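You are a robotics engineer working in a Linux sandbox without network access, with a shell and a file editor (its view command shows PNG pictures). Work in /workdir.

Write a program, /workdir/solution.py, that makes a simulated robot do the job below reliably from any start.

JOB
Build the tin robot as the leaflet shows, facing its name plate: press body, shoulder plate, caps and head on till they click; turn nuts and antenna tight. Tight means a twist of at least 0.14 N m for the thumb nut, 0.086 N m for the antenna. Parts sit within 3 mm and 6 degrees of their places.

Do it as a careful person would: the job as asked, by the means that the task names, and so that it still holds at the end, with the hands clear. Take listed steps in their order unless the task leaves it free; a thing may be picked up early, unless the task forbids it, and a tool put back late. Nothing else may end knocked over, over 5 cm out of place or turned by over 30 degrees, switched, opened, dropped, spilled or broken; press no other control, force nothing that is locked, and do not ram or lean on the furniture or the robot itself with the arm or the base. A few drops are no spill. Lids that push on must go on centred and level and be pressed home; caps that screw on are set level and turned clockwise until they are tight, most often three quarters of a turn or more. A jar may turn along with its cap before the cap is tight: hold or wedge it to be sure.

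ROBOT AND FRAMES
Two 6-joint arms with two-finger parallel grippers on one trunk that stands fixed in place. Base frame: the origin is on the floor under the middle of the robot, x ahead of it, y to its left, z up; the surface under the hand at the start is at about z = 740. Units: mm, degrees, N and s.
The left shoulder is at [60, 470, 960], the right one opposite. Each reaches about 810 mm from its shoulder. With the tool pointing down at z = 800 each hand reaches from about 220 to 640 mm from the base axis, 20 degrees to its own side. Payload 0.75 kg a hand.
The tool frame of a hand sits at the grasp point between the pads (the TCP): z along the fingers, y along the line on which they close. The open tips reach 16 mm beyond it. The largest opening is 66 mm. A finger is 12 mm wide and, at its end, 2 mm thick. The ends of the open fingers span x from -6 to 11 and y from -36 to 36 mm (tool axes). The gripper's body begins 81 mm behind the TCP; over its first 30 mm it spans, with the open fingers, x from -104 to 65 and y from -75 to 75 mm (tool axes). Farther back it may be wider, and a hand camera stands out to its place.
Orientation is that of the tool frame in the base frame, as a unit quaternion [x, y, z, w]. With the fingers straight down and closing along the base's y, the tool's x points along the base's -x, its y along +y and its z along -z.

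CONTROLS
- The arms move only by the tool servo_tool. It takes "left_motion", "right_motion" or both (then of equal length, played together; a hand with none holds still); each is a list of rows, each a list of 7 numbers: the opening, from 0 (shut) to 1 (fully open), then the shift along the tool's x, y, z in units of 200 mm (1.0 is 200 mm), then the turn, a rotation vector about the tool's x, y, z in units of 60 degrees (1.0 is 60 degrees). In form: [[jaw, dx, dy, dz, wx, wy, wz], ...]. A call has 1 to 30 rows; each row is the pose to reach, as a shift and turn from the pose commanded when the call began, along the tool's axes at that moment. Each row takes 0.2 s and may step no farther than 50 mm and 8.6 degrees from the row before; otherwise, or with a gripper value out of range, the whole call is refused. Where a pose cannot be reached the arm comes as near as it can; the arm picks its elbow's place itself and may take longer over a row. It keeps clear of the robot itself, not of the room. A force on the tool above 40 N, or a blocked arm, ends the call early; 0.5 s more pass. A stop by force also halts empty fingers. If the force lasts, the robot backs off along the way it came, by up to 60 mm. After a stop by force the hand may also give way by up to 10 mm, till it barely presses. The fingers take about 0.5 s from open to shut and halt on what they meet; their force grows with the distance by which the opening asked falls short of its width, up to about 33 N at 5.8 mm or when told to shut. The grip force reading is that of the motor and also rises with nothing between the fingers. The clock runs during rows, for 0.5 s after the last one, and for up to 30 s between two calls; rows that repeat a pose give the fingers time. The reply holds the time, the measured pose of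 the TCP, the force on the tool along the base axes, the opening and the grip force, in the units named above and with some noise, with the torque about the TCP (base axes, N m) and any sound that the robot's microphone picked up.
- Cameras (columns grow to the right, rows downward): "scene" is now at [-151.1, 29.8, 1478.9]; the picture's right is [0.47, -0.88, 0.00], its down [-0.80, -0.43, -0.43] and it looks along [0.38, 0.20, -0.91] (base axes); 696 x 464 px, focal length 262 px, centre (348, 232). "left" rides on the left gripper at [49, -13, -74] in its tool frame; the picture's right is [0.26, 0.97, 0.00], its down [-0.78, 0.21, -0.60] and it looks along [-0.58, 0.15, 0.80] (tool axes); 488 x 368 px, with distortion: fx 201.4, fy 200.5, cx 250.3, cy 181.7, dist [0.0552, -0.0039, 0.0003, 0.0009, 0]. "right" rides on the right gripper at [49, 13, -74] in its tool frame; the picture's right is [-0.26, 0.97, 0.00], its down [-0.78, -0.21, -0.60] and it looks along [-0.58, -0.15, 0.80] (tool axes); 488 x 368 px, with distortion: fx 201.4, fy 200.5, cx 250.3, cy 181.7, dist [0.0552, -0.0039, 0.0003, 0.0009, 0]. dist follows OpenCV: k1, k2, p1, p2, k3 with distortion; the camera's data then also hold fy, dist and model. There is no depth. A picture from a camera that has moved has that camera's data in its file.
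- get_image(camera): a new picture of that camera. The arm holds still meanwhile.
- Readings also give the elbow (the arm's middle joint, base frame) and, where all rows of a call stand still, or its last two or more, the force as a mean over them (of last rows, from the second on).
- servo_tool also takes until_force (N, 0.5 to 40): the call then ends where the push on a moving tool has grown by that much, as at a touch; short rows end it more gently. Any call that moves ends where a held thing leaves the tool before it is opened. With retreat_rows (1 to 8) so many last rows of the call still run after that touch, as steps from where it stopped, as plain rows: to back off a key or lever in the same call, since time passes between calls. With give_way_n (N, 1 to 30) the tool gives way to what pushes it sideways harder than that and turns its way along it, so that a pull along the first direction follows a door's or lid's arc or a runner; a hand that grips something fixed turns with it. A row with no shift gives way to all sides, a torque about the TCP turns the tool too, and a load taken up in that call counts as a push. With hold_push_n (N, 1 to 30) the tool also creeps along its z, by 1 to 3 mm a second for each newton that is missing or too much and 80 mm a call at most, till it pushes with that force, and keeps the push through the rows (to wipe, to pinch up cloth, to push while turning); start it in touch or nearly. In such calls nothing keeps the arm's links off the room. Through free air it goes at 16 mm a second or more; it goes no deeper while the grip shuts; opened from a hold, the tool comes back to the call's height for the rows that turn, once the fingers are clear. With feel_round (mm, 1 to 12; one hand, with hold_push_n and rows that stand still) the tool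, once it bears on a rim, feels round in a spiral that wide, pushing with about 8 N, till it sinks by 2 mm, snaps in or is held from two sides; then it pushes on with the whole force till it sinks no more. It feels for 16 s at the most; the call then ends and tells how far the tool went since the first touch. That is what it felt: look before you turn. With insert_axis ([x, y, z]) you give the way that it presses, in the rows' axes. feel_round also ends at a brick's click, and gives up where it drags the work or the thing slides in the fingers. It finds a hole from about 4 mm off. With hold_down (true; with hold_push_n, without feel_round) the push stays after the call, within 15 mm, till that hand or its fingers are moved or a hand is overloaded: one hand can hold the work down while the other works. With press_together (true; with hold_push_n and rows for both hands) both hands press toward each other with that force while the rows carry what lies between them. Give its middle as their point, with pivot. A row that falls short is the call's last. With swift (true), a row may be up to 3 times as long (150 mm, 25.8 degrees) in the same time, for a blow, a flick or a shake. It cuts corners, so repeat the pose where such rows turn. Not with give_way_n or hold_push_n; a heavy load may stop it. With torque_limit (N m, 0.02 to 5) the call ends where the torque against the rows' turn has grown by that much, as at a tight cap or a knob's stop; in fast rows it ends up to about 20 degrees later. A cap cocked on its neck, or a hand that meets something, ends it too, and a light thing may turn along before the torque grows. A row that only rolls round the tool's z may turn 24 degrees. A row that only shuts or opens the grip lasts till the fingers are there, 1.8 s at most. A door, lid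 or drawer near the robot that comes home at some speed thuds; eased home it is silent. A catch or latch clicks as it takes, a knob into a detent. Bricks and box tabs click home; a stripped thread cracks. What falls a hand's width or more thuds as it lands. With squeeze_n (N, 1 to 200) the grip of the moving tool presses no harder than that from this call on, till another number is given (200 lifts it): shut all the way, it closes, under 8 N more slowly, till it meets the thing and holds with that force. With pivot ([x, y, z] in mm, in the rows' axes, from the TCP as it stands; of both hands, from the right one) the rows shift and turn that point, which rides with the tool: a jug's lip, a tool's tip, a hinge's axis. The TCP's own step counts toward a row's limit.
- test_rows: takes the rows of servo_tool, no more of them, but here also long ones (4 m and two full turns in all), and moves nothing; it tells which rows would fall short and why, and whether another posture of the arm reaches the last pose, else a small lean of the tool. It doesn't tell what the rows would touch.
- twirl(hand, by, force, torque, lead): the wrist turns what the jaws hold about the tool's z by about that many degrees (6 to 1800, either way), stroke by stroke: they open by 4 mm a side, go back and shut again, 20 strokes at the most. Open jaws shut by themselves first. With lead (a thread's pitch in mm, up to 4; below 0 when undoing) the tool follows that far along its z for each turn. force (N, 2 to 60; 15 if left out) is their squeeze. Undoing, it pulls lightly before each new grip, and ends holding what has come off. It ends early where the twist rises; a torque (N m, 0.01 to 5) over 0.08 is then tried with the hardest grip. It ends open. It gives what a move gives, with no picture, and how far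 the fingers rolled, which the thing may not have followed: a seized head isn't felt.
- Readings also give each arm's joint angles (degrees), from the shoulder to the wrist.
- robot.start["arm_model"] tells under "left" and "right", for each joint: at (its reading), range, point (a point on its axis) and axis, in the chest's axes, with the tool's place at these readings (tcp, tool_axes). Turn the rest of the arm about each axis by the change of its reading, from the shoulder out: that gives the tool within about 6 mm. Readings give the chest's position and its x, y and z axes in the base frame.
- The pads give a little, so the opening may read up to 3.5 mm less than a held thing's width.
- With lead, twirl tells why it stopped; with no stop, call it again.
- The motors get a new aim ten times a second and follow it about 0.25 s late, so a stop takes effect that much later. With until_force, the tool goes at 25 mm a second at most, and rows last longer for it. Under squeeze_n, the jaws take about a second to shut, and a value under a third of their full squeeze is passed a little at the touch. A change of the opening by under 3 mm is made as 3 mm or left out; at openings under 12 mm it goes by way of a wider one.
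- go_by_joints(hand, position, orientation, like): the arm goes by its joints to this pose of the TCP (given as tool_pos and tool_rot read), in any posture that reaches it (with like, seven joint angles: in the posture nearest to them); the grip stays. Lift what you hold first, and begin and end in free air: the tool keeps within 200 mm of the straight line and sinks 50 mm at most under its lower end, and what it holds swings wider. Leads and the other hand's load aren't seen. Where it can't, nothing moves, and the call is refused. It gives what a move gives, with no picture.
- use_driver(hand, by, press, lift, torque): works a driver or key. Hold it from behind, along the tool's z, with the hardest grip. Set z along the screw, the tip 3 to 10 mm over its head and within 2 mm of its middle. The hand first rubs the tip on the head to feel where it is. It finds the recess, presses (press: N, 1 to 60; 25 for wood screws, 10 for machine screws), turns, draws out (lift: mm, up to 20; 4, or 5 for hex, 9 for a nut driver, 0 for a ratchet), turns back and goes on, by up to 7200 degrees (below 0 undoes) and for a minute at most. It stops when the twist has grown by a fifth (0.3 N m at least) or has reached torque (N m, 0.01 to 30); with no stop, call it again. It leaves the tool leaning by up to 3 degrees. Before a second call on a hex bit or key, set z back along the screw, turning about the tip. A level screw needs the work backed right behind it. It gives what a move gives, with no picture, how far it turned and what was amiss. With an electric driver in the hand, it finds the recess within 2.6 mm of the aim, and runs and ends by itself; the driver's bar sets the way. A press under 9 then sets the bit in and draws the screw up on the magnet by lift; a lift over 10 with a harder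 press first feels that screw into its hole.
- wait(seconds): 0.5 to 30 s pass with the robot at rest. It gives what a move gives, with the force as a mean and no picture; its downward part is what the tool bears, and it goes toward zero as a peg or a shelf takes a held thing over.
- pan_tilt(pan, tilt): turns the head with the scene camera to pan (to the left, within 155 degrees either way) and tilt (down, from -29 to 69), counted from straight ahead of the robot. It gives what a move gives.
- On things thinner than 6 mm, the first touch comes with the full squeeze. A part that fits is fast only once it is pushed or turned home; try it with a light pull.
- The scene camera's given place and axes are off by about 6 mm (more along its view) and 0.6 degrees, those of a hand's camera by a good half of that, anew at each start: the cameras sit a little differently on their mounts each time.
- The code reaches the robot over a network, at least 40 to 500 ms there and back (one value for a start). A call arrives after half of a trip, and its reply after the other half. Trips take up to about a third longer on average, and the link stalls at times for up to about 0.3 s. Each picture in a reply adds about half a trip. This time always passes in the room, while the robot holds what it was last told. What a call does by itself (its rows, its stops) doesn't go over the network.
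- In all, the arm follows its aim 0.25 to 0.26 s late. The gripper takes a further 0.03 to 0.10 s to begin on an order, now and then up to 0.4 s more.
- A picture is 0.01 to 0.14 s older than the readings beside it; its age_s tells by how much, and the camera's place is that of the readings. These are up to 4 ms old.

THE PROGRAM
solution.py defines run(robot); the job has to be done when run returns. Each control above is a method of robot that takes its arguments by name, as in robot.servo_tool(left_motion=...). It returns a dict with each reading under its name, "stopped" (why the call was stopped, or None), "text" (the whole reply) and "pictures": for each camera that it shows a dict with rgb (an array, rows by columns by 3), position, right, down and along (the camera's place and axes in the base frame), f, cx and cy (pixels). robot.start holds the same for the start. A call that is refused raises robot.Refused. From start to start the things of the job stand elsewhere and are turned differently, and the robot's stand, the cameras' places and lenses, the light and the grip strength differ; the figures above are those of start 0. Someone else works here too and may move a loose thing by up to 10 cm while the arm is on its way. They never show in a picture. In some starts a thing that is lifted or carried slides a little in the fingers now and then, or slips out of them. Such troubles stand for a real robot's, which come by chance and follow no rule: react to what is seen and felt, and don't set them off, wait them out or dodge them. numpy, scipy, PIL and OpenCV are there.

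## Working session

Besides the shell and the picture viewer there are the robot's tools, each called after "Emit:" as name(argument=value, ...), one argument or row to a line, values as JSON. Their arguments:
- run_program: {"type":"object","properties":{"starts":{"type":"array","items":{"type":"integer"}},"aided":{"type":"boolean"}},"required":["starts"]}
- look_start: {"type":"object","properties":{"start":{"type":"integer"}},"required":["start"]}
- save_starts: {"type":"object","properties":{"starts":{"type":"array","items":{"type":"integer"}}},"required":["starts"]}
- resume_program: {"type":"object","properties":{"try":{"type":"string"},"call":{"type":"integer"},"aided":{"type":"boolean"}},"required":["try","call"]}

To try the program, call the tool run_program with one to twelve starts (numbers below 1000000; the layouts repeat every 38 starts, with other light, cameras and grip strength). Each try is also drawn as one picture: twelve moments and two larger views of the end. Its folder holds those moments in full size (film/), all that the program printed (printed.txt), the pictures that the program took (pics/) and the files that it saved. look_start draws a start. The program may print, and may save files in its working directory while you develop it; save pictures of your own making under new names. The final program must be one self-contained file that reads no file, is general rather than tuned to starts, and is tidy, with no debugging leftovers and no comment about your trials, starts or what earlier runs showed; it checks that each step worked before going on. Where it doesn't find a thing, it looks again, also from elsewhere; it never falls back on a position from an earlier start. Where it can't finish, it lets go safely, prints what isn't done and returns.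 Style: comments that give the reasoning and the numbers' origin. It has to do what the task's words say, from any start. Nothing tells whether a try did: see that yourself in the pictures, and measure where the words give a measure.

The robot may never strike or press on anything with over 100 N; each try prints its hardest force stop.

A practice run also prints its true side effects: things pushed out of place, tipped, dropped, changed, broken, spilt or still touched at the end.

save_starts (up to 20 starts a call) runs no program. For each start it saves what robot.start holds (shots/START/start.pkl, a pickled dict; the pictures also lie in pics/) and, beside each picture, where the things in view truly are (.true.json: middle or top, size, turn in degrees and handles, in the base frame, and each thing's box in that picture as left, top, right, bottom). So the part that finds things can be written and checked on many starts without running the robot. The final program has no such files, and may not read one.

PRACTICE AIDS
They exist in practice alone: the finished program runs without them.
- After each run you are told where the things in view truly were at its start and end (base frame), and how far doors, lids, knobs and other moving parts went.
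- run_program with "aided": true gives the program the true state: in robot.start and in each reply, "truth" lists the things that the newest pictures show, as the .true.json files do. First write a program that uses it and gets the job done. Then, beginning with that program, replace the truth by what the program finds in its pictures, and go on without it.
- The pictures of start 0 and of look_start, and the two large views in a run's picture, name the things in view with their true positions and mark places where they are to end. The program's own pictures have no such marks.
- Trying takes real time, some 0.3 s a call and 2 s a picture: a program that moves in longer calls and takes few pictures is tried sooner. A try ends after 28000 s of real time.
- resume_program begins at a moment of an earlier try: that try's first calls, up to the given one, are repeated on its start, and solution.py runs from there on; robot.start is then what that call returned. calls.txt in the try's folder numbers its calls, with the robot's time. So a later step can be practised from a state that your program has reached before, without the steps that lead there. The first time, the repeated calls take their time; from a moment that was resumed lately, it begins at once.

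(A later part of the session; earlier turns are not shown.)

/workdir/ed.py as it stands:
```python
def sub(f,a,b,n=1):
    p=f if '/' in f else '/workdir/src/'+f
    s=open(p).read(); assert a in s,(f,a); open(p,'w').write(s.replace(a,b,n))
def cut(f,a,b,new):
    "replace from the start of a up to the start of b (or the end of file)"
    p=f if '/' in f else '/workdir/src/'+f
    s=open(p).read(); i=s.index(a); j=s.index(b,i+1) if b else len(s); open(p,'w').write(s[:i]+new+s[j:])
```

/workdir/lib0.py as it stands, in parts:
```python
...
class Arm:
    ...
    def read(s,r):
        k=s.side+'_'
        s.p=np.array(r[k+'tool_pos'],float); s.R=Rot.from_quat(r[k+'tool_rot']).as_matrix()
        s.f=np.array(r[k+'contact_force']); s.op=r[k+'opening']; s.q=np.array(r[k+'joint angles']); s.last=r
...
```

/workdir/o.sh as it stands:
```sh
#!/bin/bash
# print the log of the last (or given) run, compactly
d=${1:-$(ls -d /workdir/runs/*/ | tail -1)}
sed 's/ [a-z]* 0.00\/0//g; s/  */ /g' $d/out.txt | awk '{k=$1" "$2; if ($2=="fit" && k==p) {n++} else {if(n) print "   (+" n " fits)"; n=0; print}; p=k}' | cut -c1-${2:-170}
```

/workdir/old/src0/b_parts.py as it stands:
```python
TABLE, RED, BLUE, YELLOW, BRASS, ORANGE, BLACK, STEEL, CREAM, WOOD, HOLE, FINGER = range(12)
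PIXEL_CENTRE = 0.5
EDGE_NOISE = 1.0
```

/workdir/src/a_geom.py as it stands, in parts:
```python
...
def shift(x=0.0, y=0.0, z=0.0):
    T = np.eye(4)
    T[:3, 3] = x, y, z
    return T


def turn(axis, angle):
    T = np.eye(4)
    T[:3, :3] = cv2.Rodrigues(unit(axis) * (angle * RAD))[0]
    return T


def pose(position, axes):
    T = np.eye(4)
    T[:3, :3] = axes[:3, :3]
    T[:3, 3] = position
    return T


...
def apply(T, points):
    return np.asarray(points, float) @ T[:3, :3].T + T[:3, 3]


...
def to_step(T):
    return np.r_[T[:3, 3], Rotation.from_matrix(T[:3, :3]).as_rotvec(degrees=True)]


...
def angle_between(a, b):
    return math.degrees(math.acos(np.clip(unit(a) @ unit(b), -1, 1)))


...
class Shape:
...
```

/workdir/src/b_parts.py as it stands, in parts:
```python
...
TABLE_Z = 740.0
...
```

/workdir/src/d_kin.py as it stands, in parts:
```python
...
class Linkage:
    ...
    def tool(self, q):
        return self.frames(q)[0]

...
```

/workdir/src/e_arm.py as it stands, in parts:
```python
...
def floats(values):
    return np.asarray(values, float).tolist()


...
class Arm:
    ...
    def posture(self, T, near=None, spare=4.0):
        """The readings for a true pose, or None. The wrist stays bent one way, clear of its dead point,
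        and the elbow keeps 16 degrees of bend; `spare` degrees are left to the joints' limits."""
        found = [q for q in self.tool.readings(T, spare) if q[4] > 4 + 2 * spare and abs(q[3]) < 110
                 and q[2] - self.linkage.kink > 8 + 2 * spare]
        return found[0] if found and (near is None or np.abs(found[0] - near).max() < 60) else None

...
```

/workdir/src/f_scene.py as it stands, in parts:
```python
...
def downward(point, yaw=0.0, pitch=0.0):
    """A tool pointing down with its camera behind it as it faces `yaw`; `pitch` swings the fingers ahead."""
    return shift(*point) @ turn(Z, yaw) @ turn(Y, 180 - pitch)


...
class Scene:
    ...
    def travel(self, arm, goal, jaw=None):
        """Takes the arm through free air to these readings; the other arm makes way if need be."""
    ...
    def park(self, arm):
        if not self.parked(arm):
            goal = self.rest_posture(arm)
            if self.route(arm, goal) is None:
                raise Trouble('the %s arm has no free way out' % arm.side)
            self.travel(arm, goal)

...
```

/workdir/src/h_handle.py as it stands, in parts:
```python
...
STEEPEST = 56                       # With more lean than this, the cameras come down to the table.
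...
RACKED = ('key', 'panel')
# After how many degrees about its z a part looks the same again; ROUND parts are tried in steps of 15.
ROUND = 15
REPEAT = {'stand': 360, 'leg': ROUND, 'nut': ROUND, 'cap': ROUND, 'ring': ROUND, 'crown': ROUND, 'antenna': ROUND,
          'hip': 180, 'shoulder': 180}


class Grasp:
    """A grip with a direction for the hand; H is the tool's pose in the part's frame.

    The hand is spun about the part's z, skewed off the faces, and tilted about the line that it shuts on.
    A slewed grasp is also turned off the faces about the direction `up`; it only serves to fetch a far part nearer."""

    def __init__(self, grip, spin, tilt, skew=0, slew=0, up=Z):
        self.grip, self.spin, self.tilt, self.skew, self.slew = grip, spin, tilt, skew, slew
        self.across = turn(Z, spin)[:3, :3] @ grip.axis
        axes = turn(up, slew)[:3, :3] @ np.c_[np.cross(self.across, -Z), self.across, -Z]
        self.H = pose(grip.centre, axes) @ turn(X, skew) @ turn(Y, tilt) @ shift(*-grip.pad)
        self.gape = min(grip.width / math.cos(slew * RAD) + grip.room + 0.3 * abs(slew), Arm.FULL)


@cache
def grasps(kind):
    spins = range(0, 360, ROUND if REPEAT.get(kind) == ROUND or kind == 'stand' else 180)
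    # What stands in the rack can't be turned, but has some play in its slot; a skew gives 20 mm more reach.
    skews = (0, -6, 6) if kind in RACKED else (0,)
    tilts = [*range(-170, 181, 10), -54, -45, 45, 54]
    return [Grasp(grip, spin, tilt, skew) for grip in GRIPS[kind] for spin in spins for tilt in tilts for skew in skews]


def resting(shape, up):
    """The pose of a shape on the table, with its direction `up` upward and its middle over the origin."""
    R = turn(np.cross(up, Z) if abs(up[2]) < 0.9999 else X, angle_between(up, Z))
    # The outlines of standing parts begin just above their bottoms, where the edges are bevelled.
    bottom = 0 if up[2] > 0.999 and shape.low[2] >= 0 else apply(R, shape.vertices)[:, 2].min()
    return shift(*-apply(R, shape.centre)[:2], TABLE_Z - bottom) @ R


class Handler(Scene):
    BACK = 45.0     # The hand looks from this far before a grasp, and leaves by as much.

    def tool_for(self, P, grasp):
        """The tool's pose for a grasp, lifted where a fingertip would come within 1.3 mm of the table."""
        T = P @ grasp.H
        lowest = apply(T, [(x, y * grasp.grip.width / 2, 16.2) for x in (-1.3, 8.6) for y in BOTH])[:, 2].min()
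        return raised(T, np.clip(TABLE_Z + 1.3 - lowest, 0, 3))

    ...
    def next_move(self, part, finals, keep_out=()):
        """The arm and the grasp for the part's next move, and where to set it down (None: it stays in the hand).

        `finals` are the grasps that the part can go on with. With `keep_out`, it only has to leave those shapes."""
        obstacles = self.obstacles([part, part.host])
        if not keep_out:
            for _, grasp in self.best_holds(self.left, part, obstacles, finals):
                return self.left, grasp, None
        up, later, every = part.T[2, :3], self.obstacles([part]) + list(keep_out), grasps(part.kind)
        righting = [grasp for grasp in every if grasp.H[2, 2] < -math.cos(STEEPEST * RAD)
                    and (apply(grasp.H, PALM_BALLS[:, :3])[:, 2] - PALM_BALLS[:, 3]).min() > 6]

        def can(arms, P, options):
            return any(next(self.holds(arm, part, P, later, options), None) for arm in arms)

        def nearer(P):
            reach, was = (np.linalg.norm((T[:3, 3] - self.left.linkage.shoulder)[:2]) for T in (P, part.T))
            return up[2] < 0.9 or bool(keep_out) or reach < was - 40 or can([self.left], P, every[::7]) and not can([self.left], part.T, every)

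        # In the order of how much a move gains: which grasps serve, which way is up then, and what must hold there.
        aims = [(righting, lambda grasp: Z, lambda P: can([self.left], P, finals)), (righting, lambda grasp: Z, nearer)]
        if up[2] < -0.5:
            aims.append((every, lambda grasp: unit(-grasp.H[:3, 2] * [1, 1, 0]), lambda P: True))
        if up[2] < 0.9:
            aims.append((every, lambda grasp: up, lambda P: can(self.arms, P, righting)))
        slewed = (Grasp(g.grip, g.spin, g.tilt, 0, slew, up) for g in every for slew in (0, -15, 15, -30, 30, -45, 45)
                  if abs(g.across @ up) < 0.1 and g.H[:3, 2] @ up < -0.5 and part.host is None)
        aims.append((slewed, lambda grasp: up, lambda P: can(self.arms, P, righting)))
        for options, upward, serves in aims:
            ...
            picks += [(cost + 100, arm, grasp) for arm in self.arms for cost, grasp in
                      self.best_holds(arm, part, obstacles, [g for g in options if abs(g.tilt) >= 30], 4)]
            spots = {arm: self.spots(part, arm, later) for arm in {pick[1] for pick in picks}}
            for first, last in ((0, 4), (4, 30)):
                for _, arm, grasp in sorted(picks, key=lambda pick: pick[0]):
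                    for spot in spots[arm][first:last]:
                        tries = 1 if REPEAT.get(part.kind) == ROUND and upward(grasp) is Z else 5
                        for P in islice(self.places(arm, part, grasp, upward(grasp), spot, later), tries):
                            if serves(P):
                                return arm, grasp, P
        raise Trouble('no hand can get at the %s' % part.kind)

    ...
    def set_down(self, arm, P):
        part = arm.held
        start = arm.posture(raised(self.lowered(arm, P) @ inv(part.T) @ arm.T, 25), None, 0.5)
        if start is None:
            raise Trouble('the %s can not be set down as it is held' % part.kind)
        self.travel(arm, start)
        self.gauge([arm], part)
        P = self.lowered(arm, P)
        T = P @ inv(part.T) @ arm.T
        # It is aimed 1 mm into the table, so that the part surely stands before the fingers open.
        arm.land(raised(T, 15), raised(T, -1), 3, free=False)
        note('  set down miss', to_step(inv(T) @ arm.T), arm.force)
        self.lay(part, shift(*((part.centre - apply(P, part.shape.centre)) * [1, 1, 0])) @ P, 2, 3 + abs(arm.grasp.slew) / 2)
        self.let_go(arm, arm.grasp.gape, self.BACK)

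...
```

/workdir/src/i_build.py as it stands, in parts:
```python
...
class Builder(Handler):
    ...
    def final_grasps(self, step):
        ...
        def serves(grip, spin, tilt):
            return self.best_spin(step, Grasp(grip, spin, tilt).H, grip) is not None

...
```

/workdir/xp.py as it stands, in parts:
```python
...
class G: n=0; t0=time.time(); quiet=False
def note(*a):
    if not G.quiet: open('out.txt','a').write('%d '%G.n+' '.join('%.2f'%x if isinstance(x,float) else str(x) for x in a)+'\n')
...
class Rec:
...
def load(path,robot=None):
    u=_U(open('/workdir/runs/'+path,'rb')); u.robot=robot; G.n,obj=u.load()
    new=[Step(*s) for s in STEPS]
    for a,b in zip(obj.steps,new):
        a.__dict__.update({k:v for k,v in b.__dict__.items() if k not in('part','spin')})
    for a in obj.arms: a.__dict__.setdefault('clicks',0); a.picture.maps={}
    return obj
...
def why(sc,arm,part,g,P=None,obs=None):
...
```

```bash
cd /workdir && cat > t.py <<'EOF'
from xp import *
class Fake:
    start=pickle.load(open('shots/4/start.pkl','rb')); Refused=KeyError
G.quiet=True
sc=load('041_start4/ck_760.pkl',Fake); L,R=sc.arms; step=sc.steps[19]
p=[p for p in sc.parts if p.kind=='antenna'][0]; step.part=p
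rest=resting(p.shape,np.array([0,math.cos(8*RAD),-math.sin(8*RAD)]))
for g in grasps('antenna'):
    T=rest@g.H
    if abs(T[2,1])<.2 and T[2,2]<-.5 and g.H[2,2]<-.5:
        print(g.spin,g.tilt,'%.1f'%angle_between(T[:3,2],-Z), (apply(g.H, PALM_BALLS[:, :3])[:, 2] - PALM_BALLS[:, 3]).round(0))
        print('   pick',[(yaw,why(sc,L,p,g,shift(330,20)@turn(Z,yaw)@rest)[-8:]) for yaw in range(0,360,30)])
        print('   place',[(yaw,why(sc,L,p,g,shift(330,20)@turn(Z,yaw)@resting(p.shape,Z))[-8:]) for yaw in range(0,360,30)])
EOF
python t.py
```

```text
0 -60 38.0 [ 54.  54.  54.  54.  54.  26.  26.  26.  26.  26. 104.  90.  -8.  -8.  42.  62.]
   pick [(0, 'ik'), (30, 'ik'), (60, 'ik'), (90, 'ik'), (120, 'tab 20.0'), (150, 'tab 20.0'), (180, 'tab 20.0'), (210, 'ik'), (240, 'tab 20.0'), (270, 'tab 20.0'), (300, 'tab 20.0'), (330, 'ik')]
   place [(0, 'ik'), (30, 'ik'), (60, 'ik'), (90, 'tab -6.2'), (120, 'ik'), (150, 'ik'), (180, 'ik'), (210, 'ik'), (240, 'ik'), (270, 'ik'), (300, 'ik'), (330, 'tab -6.2')]
0 -50 48.0 [ 68.  68.  68.  68.  68.  44.  44.  44.  44.  44. 114. 105.  11.  11.  63.  89.]
   pick [(0, 'ik'), (30, 'ik'), (60, 'ik'), (90, 'ik'), (120, 'tab -3.1'), (150, 'tab -3.1'), (180, 'tab -3.1'), (210, 'ik'), (240, 'tab -3.1'), (270, 'tab -3.1'), (300, 'tab -3.1'), (330, 'ik')]
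   place [(0, 'tab 12.5'), (30, 'ik'), (60, 'tab 12.5'), (90, 'tab 12.5'), (120, 'tab 12.5'), (150, 'ik'), (180, 'ik'), (210, 'ik'), (240, 'ik'), (270, 'ik'), (300, 'tab 12.5'), (330, 'tab 12.5')]
0 -40 58.0 [ 80.  80.  80.  80.  80.  59.  59.  59.  59.  59. 119. 117.  29.  29.  82. 112.]
   pick [(0, 'ik'), (30, 'ik'), (60, 'ik'), (90, 'ik'), (120, 'ik'), (150, 'ab -28.8'), (180, 'ik'), (210, 'ik'), (240, 'ik'), (270, 'ab -28.8'), (300, 'ik'), (330, 'ik')]
   place [(0, 'tab 17.5'), (30, 'ik'), (60, 'tab 17.5'), (90, 'tab 17.5'), (120, 'tab 17.5'), (150, 'ik'), (180, 'ik'), (210, 'ik'), (240, 'ik'), (270, 'ik'), (300, 'tab 17.5'), (330, 'tab 17.5')]
0 -54 44.0 [ 63.  63.  63.  63.  63.  37.  37.  37.  37.  37. 110. 100.   3.   3.  55.  78.]
   pick [(0, 'ik'), (30, 'ik'), (60, 'ik'), (90, 'ik'), (120, ' tab 7.0'), (150, ' tab 7.0'), (180, ' tab 7.0'), (210, 'ik'), (240, ' tab 7.0'), (270, ' tab 7.0'), (300, ' tab 7.0'), (330, 'ik')]
   place [(0, 'ik'), (30, 'ik'), (60, 'ik'), (90, ' tab 5.1'), (120, ' tab 5.1'), (150, 'ik'), (180, 'ik'), (210, 'ik'), (240, 'ik'), (270, 'ik'), (300, ' tab 5.1'), (330, ' tab 5.1')]
0 -45 53.0 [ 74.  74.  74.  74.  74.  52.  52.  52.  52.  52. 117. 112.  20.  20.  73. 101.]
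   pick [(0, 'ik'), (30, 'ik'), (60, 'ik'), (90, 'ik'), (120, 'ab -15.9'), (150, 'ab -15.9'), (180, 'ik'), (210, 'ik'), (240, 'ik'), (270, 'ab -15.9'), (300, 'ab -15.9'), (330, 'ik')]
   place [(0, 'tab 15.7'), (30, 'ik'), (60, 'tab 15.7'), (90, 'tab 15.7'), (120, 'tab 15.7'), (150, 'ik'), (180, 'ik'), (210, 'ik'), (240, 'ik'), (270, 'ik'), (300, 'tab 15.7'), (330, 'tab 15.7')]
180 40 58.0 [ 59.  59.  59.  59.  59.  80.  80.  80.  80.  80.  16.  55.  96.  96.  82. 112.]
   pick [(0, 'ik'), (30, 'ik'), (60, 'ik'), (90, 'ik'), (120, 'ik'), (150, 'tab -2.4'), (180, 'ik'), (210, 'ik'), (240, 'ik'), (270, 'tab -2.4'), (300, 'tab -2.4'), (330, 'ik')]
   place [(0, 'tab 16.2'), (30, 'ik'), (60, 'tab 16.2'), (90, 'tab 16.2'), (120, 'tab 16.2'), (150, 'ik'), (180, 'ik'), (210, 'ik'), (240, 'ik'), (270, 'ik'), (300, 'tab 16.2'), (330, 'tab 16.2')]
180 50 48.0 [44. 44. 44. 44. 44. 68. 68. 68. 68. 68. -9. 32. 90. 90. 63. 89.]
   pick [(0, 'ik'), (30, 'ik'), (60, 'ik'), (90, 'ik'), (120, 'tab 14.6'), (150, 'tab 14.6'), (180, 'tab 14.6'), (210, 'ik'), (240, 'tab 14.6'), (270, 'tab 14.6'), (300, 'tab 14.6'), (330, 'ik')]
   place [(0, 'ik'), (30, 'ik'), (60, 'tab -8.9'), (90, 'tab -8.9'), (120, 'tab -8.9'), (150, 'ik'), (180, 'ik'), (210, 'ik'), (240, 'ik'), (270, 'ik'), (300, 'tab -8.9'), (330, 'tab -8.9')]
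180 60 38.0 [ 26.  26.  26.  26.  26.  54.  54.  54.  54.  54. -35.   7.  82.  82.  42.  62.]
   pick [(0, 'ik'), (30, 'ik'), (60, 'ik'), (90, 'ik'), (120, 'tab 18.2'), (150, 'tab 18.2'), (180, 'tab 18.2'), (210, 'ik'), (240, 'tab 18.2'), (270, 'tab 18.2'), (300, 'tab 18.2'), (330, 'ik')]
   place [(0, 'ik'), (30, 'ik'), (60, 'ik'), (90, 'ab -34.7'), (120, 'ik'), (150, 'ik'), (180, 'ik'), (210, 'ik'), (240, 'ik'), (270, 'ik'), (300, 'ik'), (330, 'ab -34.7')]
180 45 53.0 [ 52.  52.  52.  52.  52.  74.  74.  74.  74.  74.   4.  44.  93.  93.  73. 101.]
   pick [(0, 'ik'), (30, 'ik'), (60, 'ik'), (90, 'ik'), (120, ' tab 6.9'), (150, ' tab 6.9'), (180, 'ik'), (210, 'ik'), (240, 'ik'), (270, ' tab 6.9'), (300, ' tab 6.9'), (330, 'ik')]
   place [(0, ' tab 3.8'), (30, 'ik'), (60, ' tab 3.8'), (90, ' tab 3.8'), (120, ' tab 3.8'), (150, 'ik'), (180, 'ik'), (210, 'ik'), (240, 'ik'), (270, 'ik'), (300, ' tab 3.8'), (330, ' tab 3.8')]
180 54 44.0 [ 37.  37.  37.  37.  37.  63.  63.  63.  63.  63. -19.  22.  87.  87.  55.  78.]
   pick [(0, 'ik'), (30, 'ik'), (60, 'ik'), (90, 'ik'), (120, 'tab 16.1'), (150, 'tab 16.1'), (180, 'tab 16.1'), (210, 'ik'), (240, 'tab 16.1'), (270, 'tab 16.1'), (300, 'tab 16.1'), (330, 'ik')]
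   place [(0, 'ik'), (30, 'ik'), (60, 'ik'), (90, 'ab -19.2'), (120, 'ab -19.2'), (150, 'ik'), (180, 'ik'), (210, 'ik'), (240, 'ik'), (270, 'ik'), (300, 'ab -19.2'), (330, 'ab -19.2')]
```

```bash
cd /workdir && python - <<'EOF'
from ed import *
sub('h_handle.py',"tilts = [*range(-170, 181, 10), -54, -45, 45, 54]","tilts = [*range(-170, 181, 10), -45, 45]")
cut('h_handle.py',"def resting(shape, up):","class Handler","")
s=open('src/b_parts.py').read()
s+='''
# After how many degrees about its z a part looks the same again; ROUND parts are tried in steps of 15.
ROUND = 15
REPEAT = {'stand': 360, 'leg': ROUND, 'nut': ROUND, 'cap': ROUND, 'ring': ROUND, 'crown': ROUND, 'antenna': ROUND,
          'hip': 180, 'shoulder': 180}
# The directions of each part that can be upward as it lies on the table. The antenna's ball sinks by 8 degrees.
RESTS = {'stand': [Z], 'rack': [Z], 'foot': [Z, -Z, X, -X], 'leg': [Z, Y], 'hip': [Z, -Z], 'nut': [Z, Y],
         'body': [Y, Z, -Y, -Z, X, -X], 'motor': [Z, Y, -Y, X, -X, -Z], 'key': [Y], 'panel': [-Y, Y],
         'shoulder': [Z], 'arm': [Z, -Z], 'cap': [Z], 'ring': [Z, Y], 'head': [Y, -Y, Z], 'crown': [Z, -Z],
         'antenna': [turn(X, -8)[:3, 1], Z]}


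def resting(shape, up):
    """The pose of a shape on the table, with its direction `up` upward and its middle over the origin."""
    R = turn(np.cross(up, Z) if abs(up[2]) < 0.9999 else X, angle_between(up, Z))
    # The outlines of standing parts begin just above their bottoms, where the edges are bevelled.
    bottom = 0 if up[2] > 0.999 and shape.low[2] >= 0 else apply(R, shape.vertices)[:, 2].min()
    return shift(*-apply(R, shape.centre)[:2], TABLE_Z - bottom) @ R


def settled(shape, P):
    """Where a part comes to rest when it is let go at P: one that leans a little rocks upright."""
    up = P[2, :3]
    if not 0.9 < up[2] < 0.9999:
        return P
    R = turn(np.cross(P[:3, 2], Z), angle_between(up, Z)) @ P
    return pose([*P[:2, 3], TABLE_Z], R)
'''
open('src/b_parts.py','w').write(s)
cut('h_handle.py',"# After how many degrees about its z","\n\nclass Grasp","")
cut('h_handle.py',"        righting = [grasp for grasp in every","        def can(arms","""        righting = [grasp for grasp in every if grasp.H[2, 2] < -math.cos((STEEPEST if up[2] > 0.9 else 52) * RAD)]

        def upright(grasp):
            # The hand leans by 40 degrees at most as it sets a part down; the part rocks upright by the rest.
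            way = -grasp.H[:3, 2]
            return turn(np.cross(Z, way), angle_between(way, Z) - 40)[:3, 2] if part.kind == 'antenna' and way[2] < 0.76 else Z

""")
sub('h_handle.py',"aims = [(righting, lambda grasp: Z, lambda P: can([self.left], P, finals)), (righting, lambda grasp: Z, nearer)]","aims = [(righting, upright, lambda P: can([self.left], P, finals)), (righting, upright, nearer)]")
sub('h_handle.py',"if serves(P):","if serves(settled(part.shape, P)):")
sub('h_handle.py',"""        self.lay(part, shift(*((part.centre - apply(P, part.shape.centre)) * [1, 1, 0])) @ P, 2, 3 + abs(arm.grasp.slew) / 2)
""","""        P = shift(*((part.centre - apply(P, part.shape.centre)) * [1, 1, 0])) @ P
        self.lay(part, settled(part.shape, P), 2, 3 + abs(arm.grasp.slew) / 2)
""")
EOF
cat > t.py <<'EOF'
from xp import *
class Fake:
    start=pickle.load(open('shots/4/start.pkl','rb')); Refused=KeyError
G.quiet=True
sc=load('041_start4/ck_760.pkl',Fake); L,R=sc.arms; step=sc.steps[19]
p=[p for p in sc.parts if p.kind=='antenna'][0]; step.part=p
sc.lay(p,shift(596,-112)@turn(Z,69)@resting(p.shape,RESTS['antenna'][0]))
print(RESTS['antenna'])
f=sc.final_grasps(step)
for i in range(5):
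    t=time.time(); a,g,P=sc.next_move(p,f); print(a.side,g.spin,g.tilt,P,time.time()-t)
    if P is None: break
    sc.lay(p,settled(p.shape,P))
EOF
python t.py; sed -n 30,50p src/h_handle.py
```

```text
[array([ 0.  ,  0.99, -0.14]), array([0., 0., 1.])]
right 0 -130 [[ -0.5   -0.12  -0.86 339.57]
 [ -0.87   0.07   0.5   18.7 ]
 [  0.     0.99  -0.14 750.46]
 [  0.     0.     0.     1.  ]] 0.04714536666870117
left 180 50 [[ -0.77  -0.63   0.11 317.45]
 [  0.64  -0.75   0.13  26.97]
 [  0.     0.17   0.98 741.21]
 [  0.     0.     0.     1.  ]] 0.0358731746673584
left 255 0 None 0.021123886108398438
              Grip((0, 0, 17), Y, 25.3, False)],
    'key': [Grip((0, 0, 4), Y, 3.8)],
    'panel': [Grip((0, 0, 30), Y, 3.8)],
    'shoulder': [Grip((0, 0, 28), Y, 11.8), Grip((0, 0, 28), X, 11.8)],
    'arm': [Grip((0, 0, 8.5), X, 20.8), Grip((0, -30, 8), X, 14.3, False)],
    'cap': [Grip((0, 0, 6.5), X, 21)],
    'ring': [Grip((0, 0, 6), X, 29.8)],
    'head': [Grip((0, 0, 28), Y, 41.6), Grip((0, 0, 20.3), X, 53.8, False)],
    'crown': [Grip((0, 0, 6), X, 31.4)],
    'antenna': [Grip((0, 0, 8.5), X, 17.4, pad=ON_AXIS)],
}
RACKED = ('key', 'panel')


class Grasp:
    """A grip with a direction for the hand; H is the tool's pose in the part's frame.

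    The hand is spun about the part's z, skewed off the faces, and tilted about the line that it shuts on.
    A slewed grasp is also turned off the faces about the direction `up`; it only serves to fetch a far part nearer."""

    def __init__(self, grip, spin, tilt, skew=0, slew=0, up=Z):
```

```bash
cd /workdir && python - <<'EOF'
from ed import *
sub('h_handle.py',"""            # The hand leans by 40 degrees at most as it sets a part down; the part rocks upright by the rest.
            way = -grasp.H[:3, 2]
            return turn(np.cross(Z, way), angle_between(way, Z) - 40)[:3, 2] if part.kind == 'antenna' and way[2] < 0.76 else Z
""","""            # Where the hand would have to lean by over 45 degrees, the part is set down aslant and rocks upright.
            way = -grasp.H[:3, 2]
            return turn(np.cross(Z, way), angle_between(way, Z) - 40)[:3, 2] if way[2] < 0.7 else Z
""")
sub('h_handle.py',"        righting = [grasp for grasp in every if grasp.H[2, 2] < -math.cos((STEEPEST if up[2] > 0.9 else 52) * RAD)]","        righting = [grasp for grasp in every if grasp.H[2, 2] < -math.cos(52 * RAD)]")
EOF
python t.py
```

```text
[array([ 0.  ,  0.99, -0.14]), array([0., 0., 1.])]
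right 0 -130 [[ -0.5   -0.12  -0.86 339.57]
 [ -0.87   0.07   0.5   18.7 ]
 [  0.     0.99  -0.14 750.46]
 [  0.     0.     0.     1.  ]] 0.044017791748046875
left 180 50 [[ -0.77  -0.63   0.11 317.45]
 [  0.64  -0.75   0.13  26.97]
 [  0.     0.17   0.98 741.21]
 [  0.     0.     0.     1.  ]] 0.032793521881103516
left 255 0 None 0.019980907440185547
```

Emit:
resume_program(
  try="041_start4",
  call=760,
  aided=true,
)

```text
start 4: the program crashed; ended at 1602 s after 29 calls; force stops 0; side effects: none; picture: runs/044_start4/film.png
truly, at the start (base frame, mm): robot stand middle [473.0, 48.0, 790.0], turned 89.0 degrees; robot foot middle [609.0, 535.0, 748.0], turned 17.0 degrees; robot leg middle [460.0, 176.0, 763.0], turned -55.0 degrees; robot foot middle [472.0, 274.0, 748.0], turned 100.0 degrees; robot leg middle [596.0, 176.0, 763.0], turned -75.0 degrees; hip plate middle [346.0, 111.0, 745.0], turned -47.0 degrees; spring motor middle [315.0, 293.0, 757.0], turned 157.0 degrees; chest panel middle [631.0, 401.0, 761.0], turned -84.0 degrees; winding key middle [639.0, 328.0, 763.0], turned -84.0 degrees; robot arm middle [423.0, -224.0, 748.0], turned -83.0 degrees; robot arm middle [579.0, 4.0, 748.0], turned -1.0 degrees; neck ring middle [418.0, -162.0, 745.0], turned -12.0 degrees; crown disc middle [647.0, 157.0, 745.0], turned -103.0 degrees; thumb nut middle [406.0, 301.0, 747.0], turned 54.0 degrees; thumb nut middle [534.0, 212.0, 747.0], turned -36.0 degrees; robot body middle [440.0, 504.0, 768.0], turned 105.0 degrees
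truly, at the end (base frame, mm): robot stand middle [366.0, 178.0, 790.0], turned 78.0 degrees; robot foot middle [377.0, 198.0, 764.0], turned 78.0 degrees; robot leg middle [356.0, 158.0, 795.0], turned -109.0 degrees; robot foot middle [367.0, 155.0, 764.0], turned 78.0 degrees; robot leg middle [365.0, 201.0, 795.0], turned -132.0 degrees; hip plate middle [361.0, 179.0, 823.0], turned -102.0 degrees; robot arm middle [404.0, 222.0, 909.0], turned 77.0 degrees; robot arm middle [383.0, 122.0, 909.0], turned 78.0 degrees; crown disc middle [361.0, 178.0, 954.0], turned 19.0 degrees; robot body middle [361.0, 179.0, 859.0], turned 78.0 degrees; shoulder plate middle [361.0, 179.0, 907.0], turned 78.0 degrees; shoulder cap middle [351.0, 129.0, 925.0], turned 49.0 degrees; shoulder cap middle [371.0, 229.0, 925.0], turned 145.0 degrees; robot head middle [361.0, 179.0, 939.0], turned 78.0 degrees; antenna middle [320.0, 25.0, 763.0], turned -101.0 degrees
Traceback (most recent call last):
  File "solution.py", line 8, in run
    do(sc,k); tr(robot,n)
    ~~^^^^^^
  File "/workdir/xp.py", line 81, in do
    step=sc.steps[k]; nearest(sc,step); sc.fetch(step.part,sc.final_grasps(step)); save(sc,'held %d %s'%(k,step.kind))
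                                        ~~~~~~~~^^^^^^^^^^^^^^^^^^^^^^^^^^^^^^^^^
  File "/workdir/src/h_handle.py", line 312, in fetch
    self.set_down(arm, place)
    ~~~~~~~~~~~~~^^^^^^^^^^^^
  File "/workdir/src/h_handle.py", line 302, in set_down
    self.let_go(arm, arm.grasp.gape, self.BACK)
    ~~~~~~~~~~~^^^^^^^^^^^^^^^^^^^^^^^^^^^^^^^^
  File "/workdir/src/h_handle.py", line 280, in let_go
    arm.glide(arm.T @ shift(0, 0, -back), step=12)
    ~~~~~~~~~^^^^^^^^^^^^^^^^^^^^^^^^^^^^^^^^^^^^^
  File "/workdir/src/e_arm.py", line 189, in glide
    self.play(self.lead(self.line([self.T, *poses], step, self.q)[1:], self.q), jaw)
    ~~~~~~~~~^^^^^^^^^^^^^^^^^^^^^^^^^^^^^^^^^^^^^^^^^^^^^^^^^^^^^^^^^^^^^^^^^^^^^^^
  File "/workdir/src/e_arm.py", line 176, in play
    raise Trouble('the %s arm was stopped: %s' % (self.side, self.stopped))
dev.Trouble: the left arm was stopped: left hand out of reach, approached as far as the arm can
```

```bash
cd /workdir; ./o.sh runs/044_start4 300| tail -40; tail -30 runs/044_start4/log.txt; tail -4 runs/044_start4/joints.txt
```

```text
760 move antenna right [0. 0. 8.5] 0 -130 [ 596. -112. 747.28] [339.57 18.7 750.46]
763 fit r antenna 0.61/60 jump 0.8
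763 move antenna right [0. 0. 8.5] 0 -140 [ 595.96 -110.34 747.26] [339.57 -41.3 750.46]
765 fit r antenna 0.59/49 jump 0.3
766 grasp miss [-0.19 0.8 -0.8 -0.12 -0.19 -0.07] [-7.8 -7.9 3. ] [ 0.25 -0.07 0.15 -0.05 -0.15 0.16]
769 fit r antenna 0.75/42 jump 0.6
769 in hand [ 0.04 -1.28 0.45 1.41 -0.24 -0.02] 16.90
772 fit r antenna 0.65/42 jump 0.4
772 in hand [-0.04 -1.19 0.65 1.37 -0.18 0.06] 16.90
773 set down miss [ 0.23 -1.83 0.13 0.21 0.12 -0.3 ] [-5.3 -6. 5. ]
775 move antenna left [0. 0. 8.5] 180 50 [321.03 -28.42 747.28] [317.45 26.97 741.21]
778 fit l antenna 0.65/69 jump 1.1
780 fit l antenna 0.65/75 jump 0.4
781 grasp miss [-0.25 -0.09 -1.62 0.35 0.11 0.08] [-2.3 4.8 3.4] [ 0.03 0.02 0.02 0.02 -0.12 -0.05]
784 fit l antenna 0.72/76 jump 0.4
784 in hand [-0.14 -1.44 0.47 -0.04 0.18 -0.22] 16.40
786 fit l antenna 0.70/77 jump 0.6
786 in hand [-0.14 -1.4 0.9 -0.45 0.33 -0.39] 16.40
787 set down miss [0. 0.39 0.35 0.34 0.03 0.15] [-2.2 11.4 3.8]
789 >> servo_tool left hand out of reach, approached as far as the arm can: row 3 (row 3: the arm would meet the robot's body; short by 4.0 mm and 0.0 degrees)
right_gripper_force: 0.0
right_joint angles: [9.9, -12.4, 0.0, 99.8, -0.2, 85.1, -125.1]
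right_elbow: [53.9, -471.0, 1266.0]
left joints allow a turn about the tool's z of: [10.0, -220.0]
chest position: [-0.1, 0.1, 959.8]
chest axes: [[1.0, 0.0, 0.0], [0.0, 1.0, 0.0], [0.0, 0.0, 1.0]]
head pan, tilt: [4.4, 52.0]
#789 servo_tool {'left_motion': 4} real 1.1
time_s: 1601.8
left_tool_pos: [299.1, -0.6, 775.0]
left_tool_rot: [0.855, 0.403, 0.299, -0.13]
left_contact_force: [-2.9, 12.6, 2.4]
left_ft_torque: [-0.1, -0.1, 0.02]
left_opening: 39.3
left_gripper_force: 0.1
left_joint angles: [74.3, 66.9, 0.0, 40.8, -31.3, 94.8, -51.6]
left_elbow: [141.0, 182.0, 1022.9]
left hand out of reach, approached as far as the arm can: row 3 (row 3: the arm would meet the robot's body; short by 4.0 mm and 0.0 degrees)
right_tool_pos: [374.7, -415.7, 1081.2]
right_tool_rot: [0.922, -0.382, 0.055, -0.034]
right_contact_force: [3.1, 0.3, 0.4]
right_ft_torque: [0.02, 0.02, -0.06]
right_opening: 39.8
right_gripper_force: 0.0
right_joint angles: [9.9, -12.4, 0.0, 99.8, -0.2, 85.1, -125.1]
right_elbow: [53.9, -471.0, 1266.0]
left joints allow a turn about the tool's z of: [0.0, -220.0]
chest position: [-0.1, 0.1, 959.8]
chest axes: [[1.0, 0.0, 0.0], [0.0, 1.0, 0.0], [0.0, 0.0, 1.0]]
head pan, tilt: [4.4, 52.0]
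785.000 1.000 1.000 72.940 62.900 48.621 -31.994 91.150 -51.102 73.195 62.284 47.606 -32.210 91.507 -51.474 1.000 1.000 -1.000 1.000 1.000 -1.000 -1.826 1.492 2.754 0.109 2.136 0.095
787.000 1.000 1.000 72.670 66.046 47.043 -31.435 89.889 -50.793 73.074 65.248 46.730 -31.786 89.354 -50.027 1.000 1.000 -1.000 1.000 -1.000 1.000 -1.830 0.521 2.432 -0.104 2.450 -0.062
788.000 1.000 1.000 72.732 66.103 46.911 -31.479 89.328 -50.105 73.074 65.248 46.730 -31.786 89.354 -50.027 1.000 1.000 -1.000 1.000 -1.000 1.000 -0.654 -0.163 0.753 -0.016 0.920 0.010
789.000 1.000 1.000 74.339 66.829 40.844 -31.221 94.719 -51.506 75.369 67.087 35.724 -31.218 98.048 -53.046 1.000 1.000 -1.000 1.000 1.000 -1.000 -1.668 1.024 2.559 0.005 2.482 0.103
```

View /workdir/runs/044_start4/film.png

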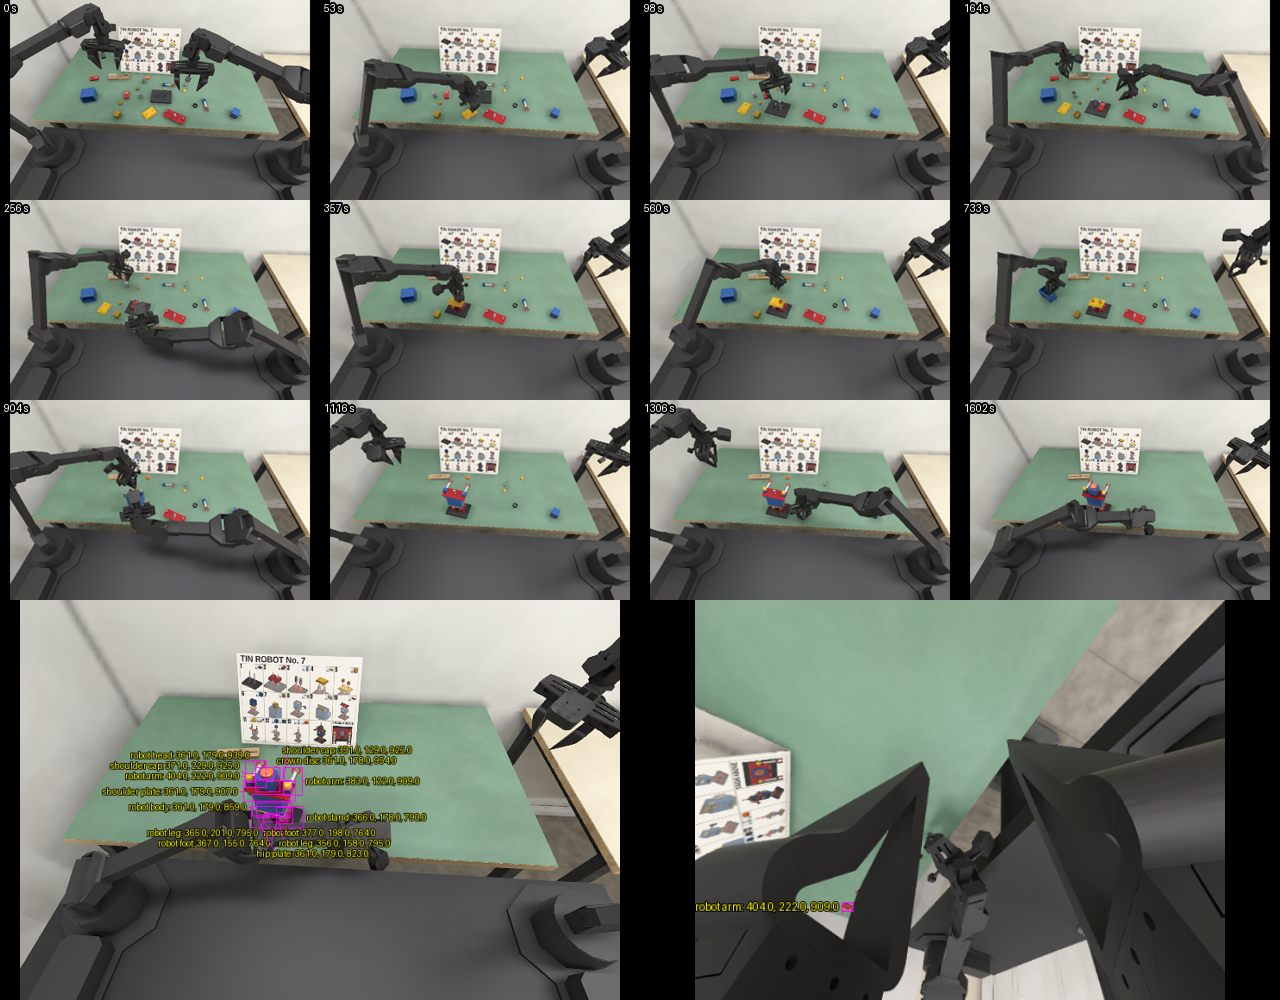

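```bash
cd /workdir && cat > solution.py <<'EOF'
import sys; sys.path.insert(0,'/workdir')
from xp import *
def run(robot):
    robot=Rec(robot); sc=Builder(robot); L,R=sc.arms; data=[]
    sc.fixtures=[(shift(0,0,0),Shape(box(2000,2000,0,900,BLACK)))]
    for a in sc.arms: sc.park(a)
    robot.pan_tilt(pan=0,tilt=50); data.append(('scene',robot.last,robot.get_image(camera='scene'),robot.truth))
    for a,s in ((L,1),(R,-1)):
        for x,y,yaw,pitch in ((300,150,0,0),(480,180,-10,8),(520,480,0,8),(300,520,0,0)):
            q=a.posture(downward((x,s*y,1000),s*yaw,pitch)); note(a.side,x,y,q)
            sc.travel(a,q,66); last=robot.last; data.append((a.side,last,robot.get_image(camera=a.side),robot.truth))
        sc.park(a)
    pickle.dump((robot.start,data),open('survey.pkl','wb'))
    if os.getcwd().endswith(('start0','start1')):
        def probe(tag,poses):
            S=inv(L.linkage.tool(L.aim)); rows=[[1.0,*floats(to_step(S@T)/np.repeat([200,60],3))] for T in poses]
            r=robot.test_rows(left_motion=rows); note(tag,r['text'][:900])
        for x,y in ((60,150),(150,100),(200,100),(230,100)):
            probe('down %d %d'%(x,y),[downward((x,y,z),-45) for z in [1080,1000]+list(range(950,680,-10))])
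        for yaw in (0,-90,180):
          for z in (760,800):
            probe('in %d %d'%(yaw,z),[downward((400,100,1000),yaw)]+[downward((x,100,z),yaw) for x in range(380,90,-10)])
EOF
```

```text
(no output)
```

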